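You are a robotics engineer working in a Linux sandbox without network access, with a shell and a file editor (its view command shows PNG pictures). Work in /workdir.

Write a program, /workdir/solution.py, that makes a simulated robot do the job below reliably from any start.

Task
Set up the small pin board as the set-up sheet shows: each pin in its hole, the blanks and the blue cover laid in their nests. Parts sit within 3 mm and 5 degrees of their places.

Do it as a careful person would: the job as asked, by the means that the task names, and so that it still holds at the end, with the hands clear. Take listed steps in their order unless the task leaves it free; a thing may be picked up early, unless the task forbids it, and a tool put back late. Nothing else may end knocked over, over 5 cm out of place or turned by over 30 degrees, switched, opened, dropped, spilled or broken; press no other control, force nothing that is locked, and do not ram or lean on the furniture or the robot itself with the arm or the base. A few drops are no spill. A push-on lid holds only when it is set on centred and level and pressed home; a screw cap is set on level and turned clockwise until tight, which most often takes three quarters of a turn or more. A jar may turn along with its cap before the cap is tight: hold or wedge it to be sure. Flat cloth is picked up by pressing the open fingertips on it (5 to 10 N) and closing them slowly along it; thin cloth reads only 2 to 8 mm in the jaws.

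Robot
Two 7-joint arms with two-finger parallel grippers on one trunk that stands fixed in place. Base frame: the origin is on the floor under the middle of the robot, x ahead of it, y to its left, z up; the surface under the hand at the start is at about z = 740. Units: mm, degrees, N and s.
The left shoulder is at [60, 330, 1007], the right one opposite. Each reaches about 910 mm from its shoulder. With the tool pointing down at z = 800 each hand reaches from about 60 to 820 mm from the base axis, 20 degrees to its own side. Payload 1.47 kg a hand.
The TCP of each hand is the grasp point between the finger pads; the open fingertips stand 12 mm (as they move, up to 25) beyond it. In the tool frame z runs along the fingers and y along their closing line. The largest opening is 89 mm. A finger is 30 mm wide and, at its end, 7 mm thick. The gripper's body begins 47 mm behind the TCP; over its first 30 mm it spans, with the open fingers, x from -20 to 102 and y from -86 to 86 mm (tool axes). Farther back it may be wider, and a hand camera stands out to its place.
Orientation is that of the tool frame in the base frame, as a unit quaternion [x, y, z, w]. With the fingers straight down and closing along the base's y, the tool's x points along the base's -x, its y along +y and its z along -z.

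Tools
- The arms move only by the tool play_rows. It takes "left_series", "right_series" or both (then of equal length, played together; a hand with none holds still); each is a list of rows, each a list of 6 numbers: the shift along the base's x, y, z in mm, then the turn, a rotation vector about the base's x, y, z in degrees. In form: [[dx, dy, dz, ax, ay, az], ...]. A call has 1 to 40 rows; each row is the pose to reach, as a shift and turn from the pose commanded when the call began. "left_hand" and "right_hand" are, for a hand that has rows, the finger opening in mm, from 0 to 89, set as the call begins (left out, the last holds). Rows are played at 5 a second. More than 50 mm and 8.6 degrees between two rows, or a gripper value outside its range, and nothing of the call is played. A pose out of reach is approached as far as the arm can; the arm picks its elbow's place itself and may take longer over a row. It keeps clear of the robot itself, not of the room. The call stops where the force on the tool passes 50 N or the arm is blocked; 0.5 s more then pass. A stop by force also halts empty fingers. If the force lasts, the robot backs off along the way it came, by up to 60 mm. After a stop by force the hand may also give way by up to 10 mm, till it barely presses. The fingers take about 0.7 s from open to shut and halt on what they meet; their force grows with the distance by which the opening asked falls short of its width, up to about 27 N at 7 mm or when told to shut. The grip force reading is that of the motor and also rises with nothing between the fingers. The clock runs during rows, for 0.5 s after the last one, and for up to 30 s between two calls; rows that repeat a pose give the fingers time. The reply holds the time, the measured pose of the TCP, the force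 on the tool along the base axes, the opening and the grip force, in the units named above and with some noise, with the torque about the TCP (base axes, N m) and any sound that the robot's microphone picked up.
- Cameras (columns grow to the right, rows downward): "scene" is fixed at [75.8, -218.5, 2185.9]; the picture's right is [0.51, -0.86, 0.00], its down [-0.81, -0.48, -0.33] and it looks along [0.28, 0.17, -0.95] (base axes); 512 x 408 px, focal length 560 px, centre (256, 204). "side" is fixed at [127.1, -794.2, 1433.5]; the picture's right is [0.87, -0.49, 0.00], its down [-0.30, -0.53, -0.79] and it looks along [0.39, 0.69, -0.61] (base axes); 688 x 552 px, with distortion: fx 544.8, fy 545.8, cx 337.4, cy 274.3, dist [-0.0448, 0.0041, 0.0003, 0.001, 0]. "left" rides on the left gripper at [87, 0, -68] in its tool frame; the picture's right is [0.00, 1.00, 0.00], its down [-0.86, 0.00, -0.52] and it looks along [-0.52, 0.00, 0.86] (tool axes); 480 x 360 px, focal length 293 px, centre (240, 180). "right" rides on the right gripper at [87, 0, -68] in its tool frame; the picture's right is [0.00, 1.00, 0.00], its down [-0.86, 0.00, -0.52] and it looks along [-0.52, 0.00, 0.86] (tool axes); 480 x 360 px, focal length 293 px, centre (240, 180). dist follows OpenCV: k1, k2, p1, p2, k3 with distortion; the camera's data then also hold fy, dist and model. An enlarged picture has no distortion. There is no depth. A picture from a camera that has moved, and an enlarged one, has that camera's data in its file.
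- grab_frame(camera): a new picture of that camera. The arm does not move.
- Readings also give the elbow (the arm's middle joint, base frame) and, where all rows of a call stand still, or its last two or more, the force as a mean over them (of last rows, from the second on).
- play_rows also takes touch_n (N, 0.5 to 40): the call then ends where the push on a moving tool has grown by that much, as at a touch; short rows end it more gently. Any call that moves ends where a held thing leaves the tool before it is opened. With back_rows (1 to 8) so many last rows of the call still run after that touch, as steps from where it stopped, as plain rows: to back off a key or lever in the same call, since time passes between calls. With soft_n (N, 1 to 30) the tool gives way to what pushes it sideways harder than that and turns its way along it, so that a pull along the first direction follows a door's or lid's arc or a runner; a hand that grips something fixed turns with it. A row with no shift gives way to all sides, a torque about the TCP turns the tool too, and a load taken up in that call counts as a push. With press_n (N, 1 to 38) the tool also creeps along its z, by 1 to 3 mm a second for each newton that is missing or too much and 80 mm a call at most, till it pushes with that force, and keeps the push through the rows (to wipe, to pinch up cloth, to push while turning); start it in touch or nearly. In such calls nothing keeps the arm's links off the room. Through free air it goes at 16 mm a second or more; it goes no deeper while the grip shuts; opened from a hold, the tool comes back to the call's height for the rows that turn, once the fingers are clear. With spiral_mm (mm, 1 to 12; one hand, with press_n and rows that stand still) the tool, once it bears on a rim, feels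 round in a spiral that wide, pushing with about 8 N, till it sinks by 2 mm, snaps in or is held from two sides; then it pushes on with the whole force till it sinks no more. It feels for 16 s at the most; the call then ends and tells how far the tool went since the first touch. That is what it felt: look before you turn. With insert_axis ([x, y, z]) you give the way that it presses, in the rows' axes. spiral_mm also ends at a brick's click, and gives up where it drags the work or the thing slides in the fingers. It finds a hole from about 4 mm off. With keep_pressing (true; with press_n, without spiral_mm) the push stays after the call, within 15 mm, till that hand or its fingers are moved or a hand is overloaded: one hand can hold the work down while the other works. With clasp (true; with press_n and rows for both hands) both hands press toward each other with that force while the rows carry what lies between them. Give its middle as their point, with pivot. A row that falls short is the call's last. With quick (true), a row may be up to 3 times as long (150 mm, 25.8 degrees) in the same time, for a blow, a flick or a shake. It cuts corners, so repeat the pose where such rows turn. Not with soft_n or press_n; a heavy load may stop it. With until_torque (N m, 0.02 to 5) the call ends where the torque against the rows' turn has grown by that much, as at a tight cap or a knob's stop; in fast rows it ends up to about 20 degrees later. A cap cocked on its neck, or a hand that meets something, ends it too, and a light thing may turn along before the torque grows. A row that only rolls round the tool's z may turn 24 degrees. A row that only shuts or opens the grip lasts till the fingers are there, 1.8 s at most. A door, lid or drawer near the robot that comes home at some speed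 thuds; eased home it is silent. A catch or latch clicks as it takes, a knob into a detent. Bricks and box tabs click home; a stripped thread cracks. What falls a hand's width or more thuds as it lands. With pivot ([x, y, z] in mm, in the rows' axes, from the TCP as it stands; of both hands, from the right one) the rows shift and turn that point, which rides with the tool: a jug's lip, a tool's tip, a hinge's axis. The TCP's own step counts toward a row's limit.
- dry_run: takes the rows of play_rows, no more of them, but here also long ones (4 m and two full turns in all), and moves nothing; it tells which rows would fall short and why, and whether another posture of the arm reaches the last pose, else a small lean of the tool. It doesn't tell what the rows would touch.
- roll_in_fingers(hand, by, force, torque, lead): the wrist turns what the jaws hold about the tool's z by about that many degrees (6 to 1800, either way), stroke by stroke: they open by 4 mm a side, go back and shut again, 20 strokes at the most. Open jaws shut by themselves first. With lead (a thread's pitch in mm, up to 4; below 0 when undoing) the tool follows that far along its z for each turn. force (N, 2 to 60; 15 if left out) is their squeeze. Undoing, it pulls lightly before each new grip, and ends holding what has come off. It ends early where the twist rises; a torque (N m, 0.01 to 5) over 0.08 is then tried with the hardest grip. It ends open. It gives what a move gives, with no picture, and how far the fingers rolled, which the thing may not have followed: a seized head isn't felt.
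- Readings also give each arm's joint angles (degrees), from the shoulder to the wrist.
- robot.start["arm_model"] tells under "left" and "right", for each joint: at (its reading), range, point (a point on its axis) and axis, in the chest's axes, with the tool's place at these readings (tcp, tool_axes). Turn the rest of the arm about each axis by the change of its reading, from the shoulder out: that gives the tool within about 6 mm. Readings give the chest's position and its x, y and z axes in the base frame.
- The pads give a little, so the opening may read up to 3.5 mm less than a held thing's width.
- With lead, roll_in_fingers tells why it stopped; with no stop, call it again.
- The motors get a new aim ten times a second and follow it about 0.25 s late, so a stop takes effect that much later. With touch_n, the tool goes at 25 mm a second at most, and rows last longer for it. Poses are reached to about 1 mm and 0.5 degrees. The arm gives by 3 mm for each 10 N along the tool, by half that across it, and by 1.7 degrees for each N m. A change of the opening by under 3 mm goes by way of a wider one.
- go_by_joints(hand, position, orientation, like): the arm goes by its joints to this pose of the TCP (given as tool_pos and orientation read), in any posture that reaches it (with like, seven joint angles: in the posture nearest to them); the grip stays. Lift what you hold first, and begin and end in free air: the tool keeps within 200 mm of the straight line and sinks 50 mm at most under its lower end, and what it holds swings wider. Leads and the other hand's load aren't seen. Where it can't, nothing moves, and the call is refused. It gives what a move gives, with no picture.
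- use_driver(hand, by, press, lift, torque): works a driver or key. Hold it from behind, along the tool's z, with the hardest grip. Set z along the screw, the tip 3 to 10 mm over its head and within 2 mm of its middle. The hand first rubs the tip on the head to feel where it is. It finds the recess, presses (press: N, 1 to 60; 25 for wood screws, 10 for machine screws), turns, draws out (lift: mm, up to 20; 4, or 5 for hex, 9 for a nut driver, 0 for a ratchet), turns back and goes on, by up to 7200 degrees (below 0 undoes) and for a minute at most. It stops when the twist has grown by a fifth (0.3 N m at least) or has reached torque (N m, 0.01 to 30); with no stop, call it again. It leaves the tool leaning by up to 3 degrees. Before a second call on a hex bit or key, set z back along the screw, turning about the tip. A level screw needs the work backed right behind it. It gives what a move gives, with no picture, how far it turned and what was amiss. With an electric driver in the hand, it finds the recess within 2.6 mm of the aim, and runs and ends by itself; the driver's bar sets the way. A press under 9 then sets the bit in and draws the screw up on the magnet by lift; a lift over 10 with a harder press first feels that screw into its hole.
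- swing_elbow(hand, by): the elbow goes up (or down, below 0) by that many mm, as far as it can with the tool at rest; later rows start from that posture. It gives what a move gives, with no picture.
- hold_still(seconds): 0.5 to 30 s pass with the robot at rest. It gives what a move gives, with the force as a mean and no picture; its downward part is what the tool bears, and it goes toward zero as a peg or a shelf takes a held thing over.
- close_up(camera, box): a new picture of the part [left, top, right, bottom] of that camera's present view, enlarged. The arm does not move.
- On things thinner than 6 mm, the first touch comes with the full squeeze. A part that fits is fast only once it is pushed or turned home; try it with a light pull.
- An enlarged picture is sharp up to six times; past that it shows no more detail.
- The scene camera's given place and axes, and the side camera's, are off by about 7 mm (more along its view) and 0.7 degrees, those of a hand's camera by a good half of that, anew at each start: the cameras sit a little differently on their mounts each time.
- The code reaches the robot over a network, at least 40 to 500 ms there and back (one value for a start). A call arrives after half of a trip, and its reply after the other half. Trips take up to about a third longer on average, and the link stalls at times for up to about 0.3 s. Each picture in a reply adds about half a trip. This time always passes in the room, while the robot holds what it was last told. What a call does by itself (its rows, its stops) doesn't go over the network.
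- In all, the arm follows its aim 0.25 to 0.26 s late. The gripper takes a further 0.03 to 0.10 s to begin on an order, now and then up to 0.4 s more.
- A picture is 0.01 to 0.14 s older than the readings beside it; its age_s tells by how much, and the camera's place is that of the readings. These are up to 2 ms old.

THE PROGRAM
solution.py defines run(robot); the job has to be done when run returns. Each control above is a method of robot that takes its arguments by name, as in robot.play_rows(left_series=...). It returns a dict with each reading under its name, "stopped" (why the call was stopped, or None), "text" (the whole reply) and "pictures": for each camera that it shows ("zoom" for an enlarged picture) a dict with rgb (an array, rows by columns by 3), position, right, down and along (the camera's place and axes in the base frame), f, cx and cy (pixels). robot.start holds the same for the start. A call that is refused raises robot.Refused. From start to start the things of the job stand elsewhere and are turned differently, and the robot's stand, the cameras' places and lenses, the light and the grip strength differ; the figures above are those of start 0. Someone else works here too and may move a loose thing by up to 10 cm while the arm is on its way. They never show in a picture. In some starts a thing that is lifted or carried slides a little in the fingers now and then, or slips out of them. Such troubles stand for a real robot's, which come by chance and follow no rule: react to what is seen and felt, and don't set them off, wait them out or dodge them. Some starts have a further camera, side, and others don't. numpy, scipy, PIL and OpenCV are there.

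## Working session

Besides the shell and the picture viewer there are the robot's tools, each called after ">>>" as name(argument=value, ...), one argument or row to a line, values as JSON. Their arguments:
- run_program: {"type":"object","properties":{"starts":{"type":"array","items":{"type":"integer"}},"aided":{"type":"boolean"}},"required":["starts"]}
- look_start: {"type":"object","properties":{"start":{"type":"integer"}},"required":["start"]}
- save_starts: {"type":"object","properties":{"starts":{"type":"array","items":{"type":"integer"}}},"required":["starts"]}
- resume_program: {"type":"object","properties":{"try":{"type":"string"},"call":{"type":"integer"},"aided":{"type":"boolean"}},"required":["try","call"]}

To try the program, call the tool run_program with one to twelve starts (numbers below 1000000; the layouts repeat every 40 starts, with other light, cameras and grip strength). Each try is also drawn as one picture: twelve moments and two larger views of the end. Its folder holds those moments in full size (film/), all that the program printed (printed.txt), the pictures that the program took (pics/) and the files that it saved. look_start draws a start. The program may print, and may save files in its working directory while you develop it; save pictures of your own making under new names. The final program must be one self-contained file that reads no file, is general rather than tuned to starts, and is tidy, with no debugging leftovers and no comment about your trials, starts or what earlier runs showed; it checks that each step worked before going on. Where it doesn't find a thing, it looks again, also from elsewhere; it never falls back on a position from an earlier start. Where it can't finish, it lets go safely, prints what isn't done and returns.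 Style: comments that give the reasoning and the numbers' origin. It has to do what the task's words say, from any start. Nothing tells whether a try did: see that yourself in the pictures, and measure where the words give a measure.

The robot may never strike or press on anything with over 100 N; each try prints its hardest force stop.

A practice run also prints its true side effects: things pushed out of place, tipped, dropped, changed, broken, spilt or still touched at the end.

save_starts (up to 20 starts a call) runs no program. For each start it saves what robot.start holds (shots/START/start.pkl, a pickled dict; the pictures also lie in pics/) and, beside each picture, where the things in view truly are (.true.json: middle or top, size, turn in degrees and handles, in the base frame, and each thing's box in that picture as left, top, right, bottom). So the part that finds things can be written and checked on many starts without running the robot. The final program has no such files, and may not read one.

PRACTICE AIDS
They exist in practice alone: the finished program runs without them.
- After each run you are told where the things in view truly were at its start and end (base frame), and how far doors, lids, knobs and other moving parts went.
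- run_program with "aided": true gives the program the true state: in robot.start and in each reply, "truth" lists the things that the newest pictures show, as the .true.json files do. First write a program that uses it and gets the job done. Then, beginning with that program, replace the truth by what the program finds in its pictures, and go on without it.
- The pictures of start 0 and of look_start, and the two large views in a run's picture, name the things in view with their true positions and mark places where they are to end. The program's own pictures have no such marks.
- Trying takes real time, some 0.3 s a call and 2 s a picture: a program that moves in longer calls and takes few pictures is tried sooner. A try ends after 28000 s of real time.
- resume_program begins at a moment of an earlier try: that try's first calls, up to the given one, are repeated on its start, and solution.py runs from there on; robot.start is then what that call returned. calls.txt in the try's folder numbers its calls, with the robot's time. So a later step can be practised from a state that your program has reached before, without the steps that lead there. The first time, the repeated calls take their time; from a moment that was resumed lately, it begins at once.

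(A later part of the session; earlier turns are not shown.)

```bash
cd /workdir && wc -l src/*.py && cat build.sh && cat src/10_base.py src/20_view.py src/30_board.py src/40_shapes.py
```

```text
  147 src/10_base.py
   88 src/20_view.py
   88 src/30_board.py
  144 src/40_shapes.py
  292 src/50_find.py
  188 src/60_arm.py
  213 src/70_plan.py
  351 src/80_job.py
 1511 total
#!/bin/bash
cd /workdir; cat src/*.py "$@" > solution.py; python3 -m py_compile solution.py
"""Set up the small pin board as its set-up sheet shows.

The board's grid of holes serves as the ruler: it calibrates both hand cameras.
Every part is then found by matching its known outline to the edges in several
pictures, is looked at again just before it is gripped, is measured in the
fingers before it is set down, and is checked where it lies.

Units are mm, degrees and N, in the robot's base frame unless said otherwise.
"""
from dataclasses import dataclass
from functools import cached_property, lru_cache, partial
from itertools import islice, product

import cv2
import numpy as np
from scipy.ndimage import maximum_filter
from scipy.optimize import least_squares
from scipy.spatial.transform import Rotation

# ---------------------------------------------------------------------------
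# The job
# ---------------------------------------------------------------------------

# Heights and sizes of the bench and its parts, measured on them.
TABLE_Z, BOARD_Z = 740.0, 760.0                  # the pin block and the blanks' ribs are as high as the board
PITCH, COLUMNS, ROWS = 32.0, "ABCDEFGHIJK", 7
PIN_LENGTH, PIN_RADIUS = 63.0, 8.0
SPIGOT_LENGTH, SPIGOT_RADIUS = 14.0, 5.0         # the narrow end, which goes in the hole
SEAT_Z = BOARD_Z - SPIGOT_LENGTH                 # the tip of a pin that is home
SAFE_Z = 828.0                                   # 19 mm over the seated pins, the tallest things
PAD_HALF_WIDTH = 15.3

UP = np.array([0.0, 0.0, 1.0])


class Failed(Exception):
    """A step did not work out; the message says why."""


# ---------------------------------------------------------------------------
# Geometry
# ---------------------------------------------------------------------------

def unit(v):
    return v / np.maximum(np.linalg.norm(v, axis=-1, keepdims=True), 1e-9)


def wrap(angle, period=360.0):
    return (angle + period / 2) % period - period / 2


def bearing(v):
    return float(np.degrees(np.arctan2(v[1], v[0])))


def heading(angle):
    return np.array([np.cos(np.radians(angle)), np.sin(np.radians(angle)), 0.0])


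def turn(rotvec):
    return Rotation.from_rotvec(rotvec, degrees=True).as_matrix()


def turn_of(matrix):
    return Rotation.from_matrix(matrix).as_rotvec(degrees=True)


def swing(a, b):
    """Rotation vector of the shortest turn from direction a to direction b."""
    normal = np.cross(a, b)
    return unit(normal) * np.degrees(np.arctan2(np.linalg.norm(normal), a @ b))


@dataclass(frozen=True, eq=False)
class Pose:
    """A frame: its origin p and its axes, the columns of R."""
    p: np.ndarray
    R: np.ndarray

    @staticmethod
    def flat(x, y, z, yaw=0.0):
        return Pose(np.array([x, y, z], float), turn(UP * yaw))

    def __matmul__(self, other):
        return Pose(self.out(other.p), self.R @ other.R)

    def inverse(self):
        return Pose(-self.p @ self.R, self.R.T)

    def out(self, points):
        return np.asarray(points, float) @ self.R.T + self.p

    def into(self, points):
        return (np.asarray(points, float) - self.p) @ self.R

    def shifted(self, by):
        return Pose(self.p + by, self.R)

    @property
    def axis(self):
        return self.R[:, 2]

    @property
    def yaw(self):
        return bearing(self.R[:, 0])

    @property
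    def tilt(self):
        return float(np.degrees(np.arccos(np.clip(self.axis[2], -1, 1))))


def pointing_down(yaw, lean=0.0):
    """Tool axes with the camera on the side 'yaw' and the fingers leaning to that side."""
    return turn(UP * yaw) @ np.diag([1.0, -1.0, -1.0]) @ turn([0.0, lean, 0.0])


def hole_on_board(name):
    """A hole such as 'B7' in the board's frame: x from A to K, y from 1 to 7, 0 in the middle."""
    return PITCH * np.array([COLUMNS.index(name[0]) - len(COLUMNS) // 2,
                             int(name[1]) - 1 - ROWS // 2, 0.0])


HOLES = {f"{c}{r}": hole_on_board(f"{c}{r}") for c in COLUMNS for r in range(1, ROWS + 1)}


def tip_reach(opening):
    """How far the fingertips stand beyond the TCP; they move on an arc (measured by touch)."""
    return float(np.interp(opening, [0, 16, 30, 40, 48, 56, 70, 80, 89],
                           [24.8, 25.3, 24.9, 24.1, 23.1, 21.8, 18.6, 15.5, 12.0]))


@lru_cache
def finger_boxes(opening):
    """Both fingers as boxes (low corner, high corner) in the tool frame, from their outline."""
    y, z = opening / 2, tip_reach(opening)
    one = np.array([[(-PAD_HALF_WIDTH, y, z - 40), (PAD_HALF_WIDTH, y + 7, z)],
                    [(-9, y, z - 43), (9, y + 14, z - 7)],                # the pad's backing
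                    [(-14, y + 3, z - 70), (14, y + 24, z - 40)],         # knuckle
                    [(-14, y + 24, z - 75), (14, y + 38, z - 50)],        # links, which flare out
                    [(-10, y + 38, z - 90), (10, y + 52, z - 58)]])
    return np.concatenate([one, np.sort(one * [1, -1, 1], axis=1)])


def corners(box):
    return np.array(list(product(*np.transpose(box))))


# ---------------------------------------------------------------------------
# Pictures
# ---------------------------------------------------------------------------

MATERIALS = ("steel", "blue", "colourless")
FAINT_EDGE = 4.0        # grey levels per pixel; about the grain of the cameras


class View:
    """A hand camera's picture, placed by the tool's pose and the arm's camera mount."""

    def __init__(self, picture, arm):
        self.rgb, self.f = picture["rgb"], picture["f"]
        # The camera data count from a pixel's corner, arrays from its middle.
        self.centre = np.array([picture["cx"], picture["cy"]]) - 0.5
        self.arm, self.tool, self.opening = arm, arm.pose, arm.opening

    @property
    def camera(self):
        return self.tool @ self.arm.mount

    def project(self, points):
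        q = self.camera.into(points)
        return self.f * q[..., :2] / np.maximum(q[..., 2:], 1.0) + self.centre

    def on_level(self, pixels, z):
        camera = self.camera
        rays = np.c_[(pixels - self.centre) / self.f, np.ones(len(pixels))] @ camera.R.T
        return camera.p + rays * (z - camera.p[2]) / np.minimum(rays[:, 2:], -1e-3)

    def pixels_per_mm(self, point):
        return self.f / max(self.camera.into(point)[2], 1.0)

    @cached_property
    def colours(self):
        return contrast_colours(self.rgb)

    @cached_property
    def materials(self):
        # Glare is white whatever the tint, so all colours are cut off at the same level.
        return material_map(np.minimum(self.rgb / self.arm.cast, 255 / self.arm.cast.max()))

    def shows(self, points):
        return sample(self.clear, self.project(points)) > 0.99

    @cached_property
    def clear(self):
        """1 where the picture shows the room, 0 where the fingers hide it."""
        mask = np.ones(self.rgb.shape[:2], np.float32)
        for low, high in finger_boxes(self.opening):
            box = corners([low - 0.5, high + 0.5])
            hull = cv2.convexHull(self.project(self.tool.out(box)).round().astype(np.int32))
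            cv2.fillConvexPoly(mask, hull, 0.0)
        return mask


def sample(image, pixels):
    """Interpolated image values at an array of pixel positions; 0 outside the picture."""
    flat = np.clip(pixels, -9, 9999).astype(np.float32).reshape(-1, 2)
    # remap takes two-dimensional maps with sides under 32768.
    padded = np.pad(flat, ((0, 256 - len(flat) % 256), (0, 0))).reshape(-1, 256, 2)
    values = cv2.remap(image, padded, None, cv2.INTER_LINEAR)
    return values.reshape(-1, *image.shape[2:])[:len(flat)].reshape(pixels.shape[:-1] + image.shape[2:])


def contrast_colours(rgb):
    """Brightness and two colour differences. Grey steel can be as bright as the green mat,
    so colour has to count toward an edge."""
    mix = np.float32([[0.33, 0.34, 0.33], [-1.2, 1.2, 0.0], [0.0, -0.7, 0.7]])
    return cv2.GaussianBlur(cv2.transform(rgb.astype(np.float32), mix), None, 0.7)


def ramp(value, zero, one):
    return np.clip((value - zero) / (one - zero), 0, 1)


def material_map(rgb):
    """For each pixel, from 0 to 1, how well it passes for each of MATERIALS.

    Only colour ratios and loose limits on brightness are used, as the exposure varies.
    """
    r, g, b = cv2.split(cv2.GaussianBlur(rgb.astype(np.float32), None, 0.8) + 8)
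    green, blue, light = np.log(g * g / (r * b)) / 2, np.log(b / r), (r + g + b) / 3
    neutral = ramp(green, 0.15, 0.08) * ramp(blue, 0.35, 0.2)    # the mat's green is 0.17
    glare = ramp(light, 190, 225)
    return cv2.merge([neutral * ramp(light, 35, 65), np.maximum(ramp(blue, 0.2, 0.4), glare / 2), neutral])


# ---------------------------------------------------------------------------
# The board, and the hand cameras' calibration on it
# ---------------------------------------------------------------------------

BORE_Z = BOARD_Z - 1.8      # a hole turns black below its chamfer


def hole_spots(view):
    """Pixel positions of the black spots that have the size of a hole (10 mm) at board height."""
    fine = 3
    grey = cv2.cvtColor(view.rgb, cv2.COLOR_RGB2GRAY)
    # Sheen changes the plate from dark to white, so black is judged against the surroundings.
    around = cv2.resize(cv2.medianBlur(grey, 35), None, fx=fine, fy=fine)
    grey = cv2.resize(grey, None, fx=fine, fy=fine, interpolation=cv2.INTER_CUBIC)
    _, _, stats, middles = cv2.connectedComponentsWithStats((grey < 0.4 * around).astype(np.uint8))
    pixels = (middles + 0.5) / fine - 0.5
    camera = view.camera
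    height = camera.p[2] - BORE_Z
    seen = camera.into(view.on_level(pixels, BORE_Z))
    area = stats[:, cv2.CC_STAT_AREA] * (seen[:, 2] / view.f / fine) ** 2 * seen[:, 2] / height
    steep = np.linalg.norm(seen, axis=1) < 1.45 * height     # within 46 degrees of straight down
    return pixels[(area > 35) & (area < 130) & steep & (sample(view.clear, pixels) > 0.99)]


def find_board(view):
    """The board's pose from one picture of all of it, or None. Row 1 faces the robot."""
    spots = view.on_level(hole_spots(view), BORE_Z)[:, :2]
    if len(spots) < len(HOLES) / 2:
        return None

    def phases(lattice):
        yaw, pitch = lattice
        return np.exp(2j * np.pi * spots @ turn(UP * yaw)[:2, :2] / pitch).sum(axis=0)

    # Before its calibration the camera may misjudge the scale by a few per cent.
    yaw, pitch = max(product(np.arange(-135, -45, 0.5), PITCH * np.arange(0.93, 1.07, 0.005)),
                     key=lambda lattice: np.abs(phases(lattice)).sum())
    axes, offset = turn(UP * yaw)[:2, :2], np.angle(phases((yaw, pitch))) / (2 * np.pi)
    steps = spots @ axes / pitch - offset
    nodes = np.unique(steps.round()[np.abs(steps - steps.round()).max(axis=1) < 0.12], axis=0)
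    inside = (np.abs(nodes[:, None] - nodes) <= [len(COLUMNS) // 2, ROWS // 2]).all(axis=2).sum(axis=1)
    # The window of 11 by 7 holes must fit clearly better than one shifted by a row or column.
    if len(nodes) < len(HOLES) / 2 or np.sort(inside)[-1] < np.sort(inside)[-2] + 3:
        return None
    return Pose.flat(*axes @ (nodes[inside.argmax()] + offset) * pitch, BOARD_Z, yaw)


def calibrate(views, board):
    """Fit the board's pose and the camera mounts to the holes seen; returns the board.

    The mounts are given to some 4 mm only, while a pin needs about 1 mm. Pictures with the hand
    turned different ways tell a mount's error from the board's place.
    """
    arms = list(dict.fromkeys(view.arm for view in views))
    bores = np.array(list(HOLES.values())) + UP * (BORE_Z - BOARD_Z)
    spots = [hole_spots(view) for view in views]

    def apply(x):
        for arm, error in zip(arms, x[3:].reshape(-1, 6)):
            arm.mount = arm.given_mount @ Pose(error[:3], turn(error[3:]))
        return Pose.flat(x[0], x[1], BOARD_Z, x[2])

    def misfit(x, pairs):
        places = apply(x).out(bores)
        return np.concatenate([(view.project(places[index]) - pixels).ravel()
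                               for view, index, pixels in pairs] + [0.05 * x[3:]])

    x = np.r_[board.p[:2], board.yaw, np.zeros(6 * len(arms))]
    for gate in (13.0, 5.0, 2.0):       # mm between a spot and its hole; half a pitch is 16
        places, pairs = apply(x).out(bores), []
        for view, pixels in zip(views, spots):
            gaps = np.linalg.norm(view.on_level(pixels, BORE_Z)[:, None] - places, axis=2)
            near = gaps.min(axis=1) < gate
            pairs.append((view, gaps.argmin(axis=1)[near], pixels[near]))
        fit = least_squares(misfit, x, args=(pairs,), loss="soft_l1", f_scale=0.4)
        x = fit.x
    if len(fit.fun) < 4 * len(HOLES) or np.median(np.abs(fit.fun)) > 0.6:
        raise Failed("the holes seen do not fit the board")
    return apply(x)


def colour_cast(views, board):
    """A camera's tint, as factors on red, green and blue: the board's plate is a plain grey."""
    plate = board.out(np.array(list(HOLES.values())) * 0.8 + [PITCH / 2, PITCH / 2, 0])
    seen = np.concatenate([sample(view.rgb, view.project(plate[view.shows(plate)])) for view in views]) + 1.0
    return np.median(seen / seen.mean(axis=1, keepdims=True), axis=0)


# ---------------------------------------------------------------------------
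# Shapes of the things, from measuring them
# ---------------------------------------------------------------------------

def trace(line, step):
    """Evenly spread points on a chain of straight pieces, and its direction at each."""
    line = np.asarray(line, float)
    run = np.r_[0, np.cumsum(np.linalg.norm(np.diff(line, axis=0), axis=1))]
    at = np.linspace(0, run[-1], max(int(run[-1] / step), 8) + 1)
    ends = np.column_stack([np.interp(at, run, column) for column in line.T])
    return (ends[1:] + ends[:-1]) / 2, unit(np.diff(ends, axis=0))


def joined(traces):
    return tuple(np.concatenate(each) for each in zip(*traces))


def rounded(length, width, radius, x=0.0, y=0.0):
    """A closed rectangle with round corners; slots and circles are its limiting cases."""
    ring = [[x, y, 0] + np.sign(heading(quarter + 45)) * [length / 2 - radius, width / 2 - radius, 0]
            + radius * heading(quarter + angle)
            for quarter in range(0, 360, 90) for angle in range(0, 91, 10)]
    return np.array(ring + ring[:1])


def circle(diameter, x=0.0, y=0.0):
    return rounded(diameter, diameter, diameter / 2, x, y)


def lattice(length, width, step):
    xs, ys = (np.linspace(-side / 2, side / 2, int(side / step) + 2) for side in (length, width))
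    return np.array(list(product(xs, ys, [0.0])))


def outside(excess):
    """Distance to a box or cylinder, below 0 inside, from how far points exceed each half size."""
    return np.linalg.norm(np.maximum(excess, 0), axis=-1) + np.minimum(excess.max(axis=-1), 0)


class Plate:
    """A flat thing. Its frame is in the middle of its top face, with x along its length."""

    long_axis = heading(0)

    def __init__(self, name, size, material="colourless", cutouts=(), rim=None):
        self.name, self.material = name, MATERIALS.index(material)
        self.length, self.width, self.height = size
        self.symmetry = 180 if rim is None else 360
        rim = rounded(self.length, self.width, 3) if rim is None else rim
        self.outline = joined(trace(line, 2.5) for line in (rim, *cutouts))
        self.skin = lattice(self.length - 12, self.width - 12, 12)
        self.hull = np.concatenate([trace(rim, 6)[0] - UP * z for z in (0, self.height)])

    def edges(self, eye):
        return self.outline

    def distance(self, points):
        half = np.array([self.length, self.width, self.height]) / 2
        return outside(np.abs(points + UP * half[2]) - half)


class Pin:
    """A nest pin. Its frame is in its middle, with z from the spigot to the domed head."""

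    name, material, width, long_axis = "pin", MATERIALS.index("steel"), 2 * PIN_RADIUS, UP
    top, shoulder, tip = PIN_LENGTH / 2, SPIGOT_LENGTH - PIN_LENGTH / 2, -PIN_LENGTH / 2
    # Profiles as (radius, z) from the bottom up.
    spigot = [(0, tip), (4.3, tip), (SPIGOT_RADIUS, tip + 0.7), (SPIGOT_RADIUS, shoulder)]
    body = [(0, shoulder), (PIN_RADIUS, shoulder), (PIN_RADIUS, top - 5), (7.0, top - 2.4), (4.7, top), (0, top)]
    face = trace(circle(9.4) + UP * top, 1.8)
    skin = np.outer(np.linspace(shoulder + 7, top - 8, 21), UP)
    hull = np.array([radius * heading(angle) + UP * z for radius, z in spigot + body + [(PIN_RADIUS, 0), (PIN_RADIUS, 14)]
                     for angle in range(0, 360, 30)])

    def edges(self, eye):
        """The outline as seen from eye: where the turned surface faces away from it."""
        def outline(profile):
            """The faces of the profile turn away at some angle round the axis; arcs link these."""
            line = []
            for (r0, z0), (r1, z1) in zip(profile, profile[1:]):
                cosine = (r0 + (r1 - r0) / max(z1 - z0, 1e-6) * (eye[2] - z0)) / (np.hypot(*eye[:2]) + 1e-6)
                angle = np.arccos(np.clip(cosine, -1, 1))
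                line += [(r0, a, z0) for a in np.linspace(line[-1][1] if line else angle, angle, 7) if r0]
                line += [(r1, angle, z1)] if r1 else []
            r, a, z = np.transpose(line)
            toward = np.arctan2(eye[1], eye[0])
            return joined(trace(np.c_[r * np.cos(toward + side * a), r * np.sin(toward + side * a), z], 1.8)
                          for side in (1, -1))

        lines = [outline(self.spigot), outline(self.body)]
        if eye[2] > self.top + 0.4 * np.hypot(*eye[:2]):
            lines.append(self.face)
        points, directions = joined(lines)
        # Pieces in the plane through eye and axis only link arcs; the body may hide the spigot.
        across = unit(np.cross(UP, eye))
        shown = (np.abs(points @ across) > 1.0) | (np.abs(directions @ across) > 0.9)
        if eye[2] > self.shoulder + 1:
            rays = eye - points
            passing = points + rays * (self.shoulder - points[:, 2:]) / np.maximum(rays[:, 2:], 1.0)
            shown &= (points[:, 2] > self.shoulder - 0.01) | (np.hypot(*passing.T[:2]) > PIN_RADIUS)
        return points[shown], directions[shown]

    def distance(self, points):
        r, z = np.hypot(points[..., 0], points[..., 1]), points[..., 2]
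        return np.minimum(*(outside(np.stack([r - radius, z - self.top, bottom - z], axis=-1))
                            for radius, bottom in ((PIN_RADIUS, self.shoulder), (SPIGOT_RADIUS, self.tip))))


PIN = Pin()
STRIP = Plate("strip blank", (120, 48, 2), "steel", [circle(5.8, x, y) for x in (-50, 50) for y in (-14, 14)])
NOTCHED = Plate("notched blank", (104, 48, 2), "steel", [rounded(48, 6, 3, -9)],
                rim=np.r_[rounded(104, 48, 3)[:30], [[32, -24, 0], [52, -4, 0], [52, 21, 0]]])
PIERCED = Plate("pierced blank", (128, 48, 2), "steel",
                [circle(17.6, x) for x in (-48, 48)] + [rounded(44, 4, 2, 0, y) for y in (-10, 10)])
COVER = Plate("blue cover", (110, 48, 18), "blue", [rounded(4, 24, 0.5, x) for x in (-9, 0, 9)])
PARTS = (STRIP, NOTCHED, PIERCED, COVER)

# What stays where it is, and must not be hit.
BOARD = Plate("pin board", (384, 256, 20))
BLOCK = Plate("pin block", (186, 140, 20), cutouts=[circle(11, x, y) for x in (-69, -23, 23, 69) for y in (-46, 0, 46)])
RIB = Plate("rib under a blank", (100, 22, 20))
SHEET = Plate("sheet", (430, 310, 500))      # taken as solid behind, where its stand is
SHEET_SLOPE = 62.0


@dataclass(eq=False)
class Thing:
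    shape: object
    pose: Pose
    merit: float = 1.0      # how well it was seen

    @property
    def hull(self):
        return self.pose.out(self.shape.hull)

    def distance(self, points):
        return self.shape.distance(self.pose.into(points))


def clearance(points, things):
    """The least distance from the points to the table and the things."""
    return min([points[:, 2].min() - TABLE_Z] + [thing.distance(points).min() for thing in things])
```

```bash
cd /workdir && cat src/50_find.py
```

```text
# ---------------------------------------------------------------------------
# Finding things: a coarse search in plan view, then a fit of the outline
# ---------------------------------------------------------------------------

# How far a fit may stray from its first guess: mm along x, y, z, then degrees about them.
FREE = (10, 10, 10, 20, 20, 20)
LEVEL = (10, 10, 0, 0, 0, 20)
# Likeness: chance edges seldom give over 0.4, a thing in plain view gives 0.55 to 0.95.
DOUBTFUL, LIKELY, SURE = 0.4, 0.5, 0.64


def seen_edges(view, shape, pose):
    """The outline points that a view shows, with the directions along and across the edge."""
    eye = view.camera.p
    points, along = shape.edges(pose.into(eye))
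    points, along = pose.out(points), along @ pose.R.T
    rays = unit(points - eye)
    across = np.cross(along, rays)
    share = np.linalg.norm(across, axis=1)       # a foreshortened piece counts for less
    keep = view.shows(points)
    if shape is PIN and pose.tilt < 8 and abs(pose.p[2] + PIN.tip - SEAT_Z) < 3:
        keep &= points[:, 2] > pose.p[2] + PIN.shoulder - 1      # the spigot is in a hole
    return points[keep], unit(np.cross(rays, across))[keep], unit(across)[keep], share[keep]


def fit(views, shape, pose, play=FREE, axes=np.eye(3), spans=(4, 3, 2, 1.5, 1)):
    """Move a shape's pose until its outline lies on the edges in the views.

    play is counted along and about the given axes. spans are the distances to look for an edge
    in each round.
    """
    freedom = np.kron(np.eye(2), axes) * np.r_[play[:3], np.radians(play[3:])]
    used = np.zeros(6)
    for span in spans:
        rows, gaps, weights = [], [], []
        for view in views:
            points, along, across, share = seen_edges(view, shape, pose)
            if len(points) < 8:
                continue
            pixel = 1 / view.pixels_per_mm(pose.p)
            steps = np.linspace(-1, 1, 25) * max(span, 1.8 * pixel)
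            comb = (points[:, None, None] + steps[:, None, None] * across[:, None, None]
                    + np.array([-0.5, 0.5])[:, None] * along[:, None, None])
            profile = sample(view.colours, view.project(comb)).mean(axis=2)
            slope = np.linalg.norm(np.gradient(profile, steps / pixel, axis=1), axis=2)
            slope *= view.shows(comb[:, :, 0])
            # Take the crest that is strongest, with a preference for near ones.
            before, here, after = slope[:, :-2], slope[:, 1:-1], slope[:, 2:]
            merit = (np.sqrt(here) * (here >= before) * (here >= after) * (before * after > 0)
                     * np.exp(-(steps[1:-1] / steps[-1]) ** 2))
            best = np.arange(len(points)), merit.argmax(axis=1)
            nudge = (after - before)[best] / np.maximum(2 * (2 * here - before - after)[best], 1e-6)
            gaps.append(steps[1:-1][best[1]] + np.clip(nudge, -1, 1) * (steps[1] - steps[0]))
            strength = merit[best] ** 4 / (merit[best] ** 4 + FAINT_EDGE ** 2)
            weights.append(share * strength / (0.3 + pixel) ** 2)
            rows.append(np.c_[across, np.cross(points - pose.p, across)] @ freedom)
        if not rows:
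            break
        rows, gaps, weights = (np.concatenate(each) for each in (rows, gaps, weights))
        step = np.zeros(6)
        for outlier in span * np.array([1.0, 0.5, 0.3, 0.25]):
            trusted = rows.T * weights / (1 + ((gaps - rows @ step) / outlier) ** 2) ** 2
            step = np.linalg.solve(trusted @ rows + np.eye(6), trusted @ gaps - used)
        used += step
        change = freedom @ step
        pose = Pose(pose.p + change[:3], turn(np.degrees(change[3:])) @ pose.R)
    return pose


def likeness(views, shape, pose):
    """From 0 to 1: how much of the outline lies on edges, round a plain surface of the right colour."""
    total = weight = 0.0
    for view in views:
        points, along, across, share = seen_edges(view, shape, pose)
        skin = pose.out(shape.skin)
        skin = skin[view.shows(skin)]
        if len(points) < 8 or len(skin) < 3:
            continue
        pixel = max(1 / view.pixels_per_mm(pose.p), 0.4)

        def contrast(direction, at):
            one, other = (sample(view.colours, view.project(at + s * pixel * direction)) for s in (1, -1))
            return np.sum((one - other) ** 2, axis=1) / 4

        on, beside = contrast(across, points), contrast(along, points)
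        # Shading runs along a pin too: the edge must also stand out from one of its sides.
        beside += np.minimum(*(contrast(across, points + s * pixel * across) for s in (2.5, -2.5)))
        sharp = on / (on + 2 * beside + (FAINT_EDGE / 2) ** 2)
        # Any stripe has the two long sides, so the ends have to show as well.
        lengthwise = (along @ pose.R @ shape.long_axis) ** 2
        edge = np.sqrt(np.prod([np.average(sharp, weights=share * part + 1e-3)
                                for part in (lengthwise, 1 - lengthwise)]))
        # Steel mirrors the green mat in places, so colour counts by its root only.
        colour = np.sqrt(sample(view.materials, view.project(skin))[:, shape.material].mean())
        plain = np.mean(1 / (1 + contrast(pose.R @ shape.long_axis, skin) / (2 * FAINT_EDGE) ** 2))
        total += share.sum() * edge * colour * plain
        weight += share.sum()
    return total / weight if weight else 0.0


class PlanView:
    """The views laid over each other on one level. Only what is at that height lines up."""

    CELL = 1.5      # mm; about a pixel of the pictures taken from high up
    low, high = np.array([130.0, -760.0]), np.array([930.0, 700.0])     # the table, as far as the arms reach

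    def __init__(self, views, z):
        self.z, size = z, tuple(((self.high - self.low) / self.CELL).astype(int))
        to_base = np.array([[self.CELL, 0, self.low[0]], [0, self.CELL, self.low[1]], [0, 0, z]])
        layers, count = np.zeros((*size[::-1], 2 + len(MATERIALS)), np.float32), np.zeros(size[::-1], np.float32)
        xs, ys = (self.low[i] + self.CELL * np.arange(size[i]) for i in (0, 1))
        for view in views:
            camera = view.camera
            lens = np.array([[view.f, 0, view.centre[0]], [0, view.f, view.centre[1]], [0, 0, 1]])
            mapping = lens @ camera.R.T @ (to_base - np.outer(camera.p, UP))

            def lay(image):
                return cv2.warpPerspective(image, mapping, size, flags=cv2.INTER_LINEAR | cv2.WARP_INVERSE_MAP)

            steep = np.hypot(xs - camera.p[0], ys[:, None] - camera.p[1]) < 1.2 * (camera.p[2] - z)
            shown = (cv2.erode(lay(view.clear), np.ones((5, 5))) > 0.99) & steep
            if not shown.any():
                continue
            sharpness = self.CELL * view.f / (camera.p[2] - z)
            colours = lay(cv2.GaussianBlur(view.colours, None, 0.4 * sharpness))
            dx, dy = (cv2.Sobel(colours, -1, *order, scale=1 / 8)[shown] for order in ((1, 0), (0, 1)))
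            xx, yy, xy = (dx * dx).sum(axis=1), (dy * dy).sum(axis=1), (dx * dy).sum(axis=1)
            # With its angle doubled, an edge reads the same whichever side is the brighter.
            edges = np.c_[xx - yy, 2 * xy] / (xx + yy + FAINT_EDGE ** 2)[:, None]
            layers[shown] += np.c_[edges, lay(view.materials)[shown]]
            count += shown
        self.layers = cv2.split(layers / np.maximum(count[..., None], 1.3))       # one view alone proves little

    def spread(self, layer, points, values):
        """For each cell, the mean of a layer times values over the points laid round that cell."""
        cells = (points[:, :2] / self.CELL).round().astype(int)
        half = np.abs(cells).max(axis=0)
        kernel = np.zeros(2 * half[::-1] + 1, np.float32)
        np.add.at(kernel, tuple((cells + half).T[::-1]), values / len(points))
        return cv2.filter2D(self.layers[layer], -1, kernel, borderType=cv2.BORDER_CONSTANT)

    def match(self, outline, skin, material, yaws, bare=None):
        """The places where a flat pattern fits, best first, as (score, pose).

        skin are points that show the material, bare points that must not.
        """
        best, best_yaw = np.zeros_like(self.layers[0]), np.zeros_like(self.layers[0])
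        for yaw in yaws:
            axes = turn(UP * yaw).T
            points, (x, y, _) = outline[0] @ axes, (outline[1] @ axes).T
            score = self.spread(0, points, y * y - x * x) + self.spread(1, points, -2 * x * y)
            score *= self.spread(2 + material, skin @ axes, 1.0) ** 2
            if bare is not None:
                score *= 1 - self.spread(2 + material, bare @ axes, 1.0)
            best_yaw[score > best] = yaw
            best = np.maximum(best, score)
        peaks = np.argwhere((best == maximum_filter(best, 9)) & (best > 0.1))
        for cell in sorted(map(tuple, peaks), key=lambda cell: -best[cell]):
            yield float(best[cell]), Pose.flat(*self.low + self.CELL * np.array(cell[::-1]), self.z, best_yaw[cell])


def pin_pose(middle, axis):
    """A pin's roll does not show; its frame is taken with y level, the way the fingers close on it."""
    tilt = np.degrees(np.arccos(np.clip(axis[2], -1, 1)))
    return Pose(middle, turn(UP * bearing(axis)) @ turn([0, tilt, 0]) if tilt > 8 else np.eye(3))


def rest(shape, pose):
    """The nearby pose in which the shape rests squarely on a level surface, or None.

    The heights of these surfaces are known better than a camera can tell them.
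    """
    surfaces = np.array([TABLE_Z, BOARD_Z])
    if shape is not PIN:
        heights, square, slant = surfaces + shape.height, Pose.flat(*pose.p, pose.yaw), 6
    elif pose.tilt < 45:
        heights, square, slant = np.r_[surfaces, SEAT_Z] - PIN.tip, pin_pose(pose.p, UP), 8
    else:
        heights, square = surfaces + PIN_RADIUS, pin_pose(pose.p, heading(bearing(pose.axis)))
        slant = 6 if pose.p[2] < BOARD_Z else 2.5       # higher up, it may rest on its spigot
    step = min(heights - pose.p[2], key=abs)
    if abs(step) < 2.8 and abs(square.tilt - pose.tilt) < slant:
        return square.shifted(UP * step)
    return None


def locate(views, shape, *guesses):
    """Fit a shape in views from several places, starting from each guess; returns the best fit."""
    def fitted(guess):
        pose = fit(views, shape, guess)
        resting = rest(shape, pose)
        if resting:
            pose = fit(views, shape, resting, LEVEL, spans=(2, 1))
        elif shape is PIN:
            pose = pin_pose(pose.p, pose.axis)
        return Thing(shape, pose, likeness(views, shape, pose))

    views = [view for view in views if view.shows(guesses[0].out(shape.skin)).any()]
    return max(map(fitted, guesses), key=lambda thing: thing.merit)


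def relocate(views, thing):
    """A tilted thing is blurred in plan view, so its first fit may be a false one: hop out of it."""
    for _ in range(4):
        p, R = thing.pose.p, thing.pose.R
        ways = np.r_[R.T, -R.T]
        hop = locate(views, thing.shape, *[Pose(p + 9 * way, R) for way in ways],
                     *[Pose(p, turn(14 * way) @ R) for way in ways[[0, 1, 3, 4]]])
        if hop.merit < thing.merit + 0.02:
            break
        thing = hop
    return thing


def patterns(shape):
    """The ways a shape can lie, likeliest first, as (height, lines, skin, yaws, poses in the pattern)."""
    def tilted(z, *rotvecs):
        return [Pose(UP * z, turn(sign * np.array(rotvec))) for rotvec in rotvecs for sign in (1, -1)]

    if shape is PIN:
        # Standing, a pin shows a ring where its dome begins.
        ring = PIN_LENGTH - 5
        head = trace(circle(PIN.width), 1.5), lattice(8, 8, 3), [0], [Pose.flat(0, 0, PIN.top - ring)]
        # Lying, its flanks mirror the ground and hardly show, but the gleam on its back does, 5 mm
        # over its axis. Lines across, beyond its ends, count against stripes that run on.
        gleam = np.array([(0.94 * z, 0.6 * r, 0) for r, z in PIN.spigot + PIN.body[1:]])
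        lines = [gleam, gleam * [1, -1, 1], [(-39, -8, 0), (-39, 8, 0)], [(39, -8, 0), (39, 8, 0)]]
        back = joined(trace(line, 1.5) for line in lines), lattice(40, 8, 3), range(0, 360, 10)
        return [(TABLE_Z + ring, *head), (SEAT_Z + ring, *head), (BOARD_Z + ring, *head),
                (TABLE_Z + PIN_RADIUS + 5, *back, tilted(-5, (0, 90, 0))),
                (BOARD_Z + PIN_RADIUS + 5, *back, tilted(-5, (0, 90, 0), (0, 55, 0))),
                (BOARD_Z + 3, *back, tilted(-5, (0, 65, 0), (0, 115, 0)))]
    flat = shape.outline, shape.skin, range(0, shape.symmetry, 4)
    surfaces = (TABLE_Z, BOARD_Z) if shape.height > 10 else (BOARD_Z, TABLE_Z)
    return ([(z + shape.height, *flat, [Pose.flat(0, 0, 0)]) for z in surfaces]
            + [(z + shape.height + 11, *flat, tilted(0, (20, 0, 0), (0, 12, 0))) for z in surfaces])


def plausible(thing, others):
    """Whether a thing can be where it seems to be, among the others."""
    skin, hull = thing.pose.out(thing.shape.skin), thing.hull
    parts = [other for other in others if other.shape in PARTS]
    if clearance(skin + 10 * UP, [other for other in others if other.shape is SHEET]) < 10:
        return False        # a drawing on a sheet
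    if thing.shape is not PIN:
        # Parts may lie across each other, but one that coincides with another is that one seen twice.
        return clearance(skin, others) > -2 and all(np.mean(part.distance(skin) < 6) < 0.8 for part in parts)
    # A pin is not seen through a part, and it is borne on both sides of its middle.
    hidden = any(clearance(thing.pose.p + UP * np.c_[0:40], [part]) < 0 for part in parts)
    borne = np.min([hull[:, 2] - TABLE_Z] + [other.distance(hull) for other in others], axis=0) < 3.5
    levers = (hull[borne] - thing.pose.p) @ heading(bearing(thing.pose.axis))
    return not hidden and clearance(skin, others) > 5 and borne.any() and levers.min() < 9 and levers.max() > -9


def search(views, shape, count, known):
    """Find up to count things of a shape, besides the known things."""
    found, sightings = [], []

    def accept(least_merit):
        for thing in sorted(sightings, key=lambda thing: -thing.merit):
            if thing.merit > least_merit and len(found) < count and plausible(thing, known + found):
                found.append(thing)

    for z, outline, skin, yaws, poses in patterns(shape):
        if len(found) == count:
            break
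        places = ((score, place) for score, place in PlanView(views, z).match(outline, skin, shape.material, yaws)
                  if clearance(place.p[None], known + found) > (6.5 if shape is PIN else 1))
        for score, place in islice(places, count - len(found) + 6):
            thing = locate(views, shape, *[place @ pose for pose in poses])
            if len(poses) > 2 and DOUBTFUL < thing.merit:
                thing = relocate(views, thing)
            thing.merit = np.sqrt(thing.merit * score)
            sightings.append(thing)
        accept(SURE)
    accept(DOUBTFUL)
    return found


def find_sheets(views, board):
    """The set-up sheet and the step card, from the straight edges on which they stand behind the board."""
    half = SHEET.length / 2
    foot, strip = trace([(-half, 0, 0), (half, 0, 0)], 3), lattice(SHEET.length, 14, 6)
    face = Pose(np.zeros(3), turn([SHEET_SLOPE, 0, 0])) @ Pose.flat(0, SHEET.width / 2, 0)
    feet = []
    for score, pose in PlanView(views, TABLE_Z).match(foot, strip + [0, 10, 0], SHEET.material,
                                                      np.arange(-125, -54, 1.0), bare=strip - [0, 12, 0]):
        if score > 0.2 and pose.p[0] > board.p[0] and all(np.linalg.norm(pose.p - other.p) > 1.8 * half for other in feet):
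            feet.append(pose)
    return [Thing(SHEET, pose @ face) for pose in feet]
```

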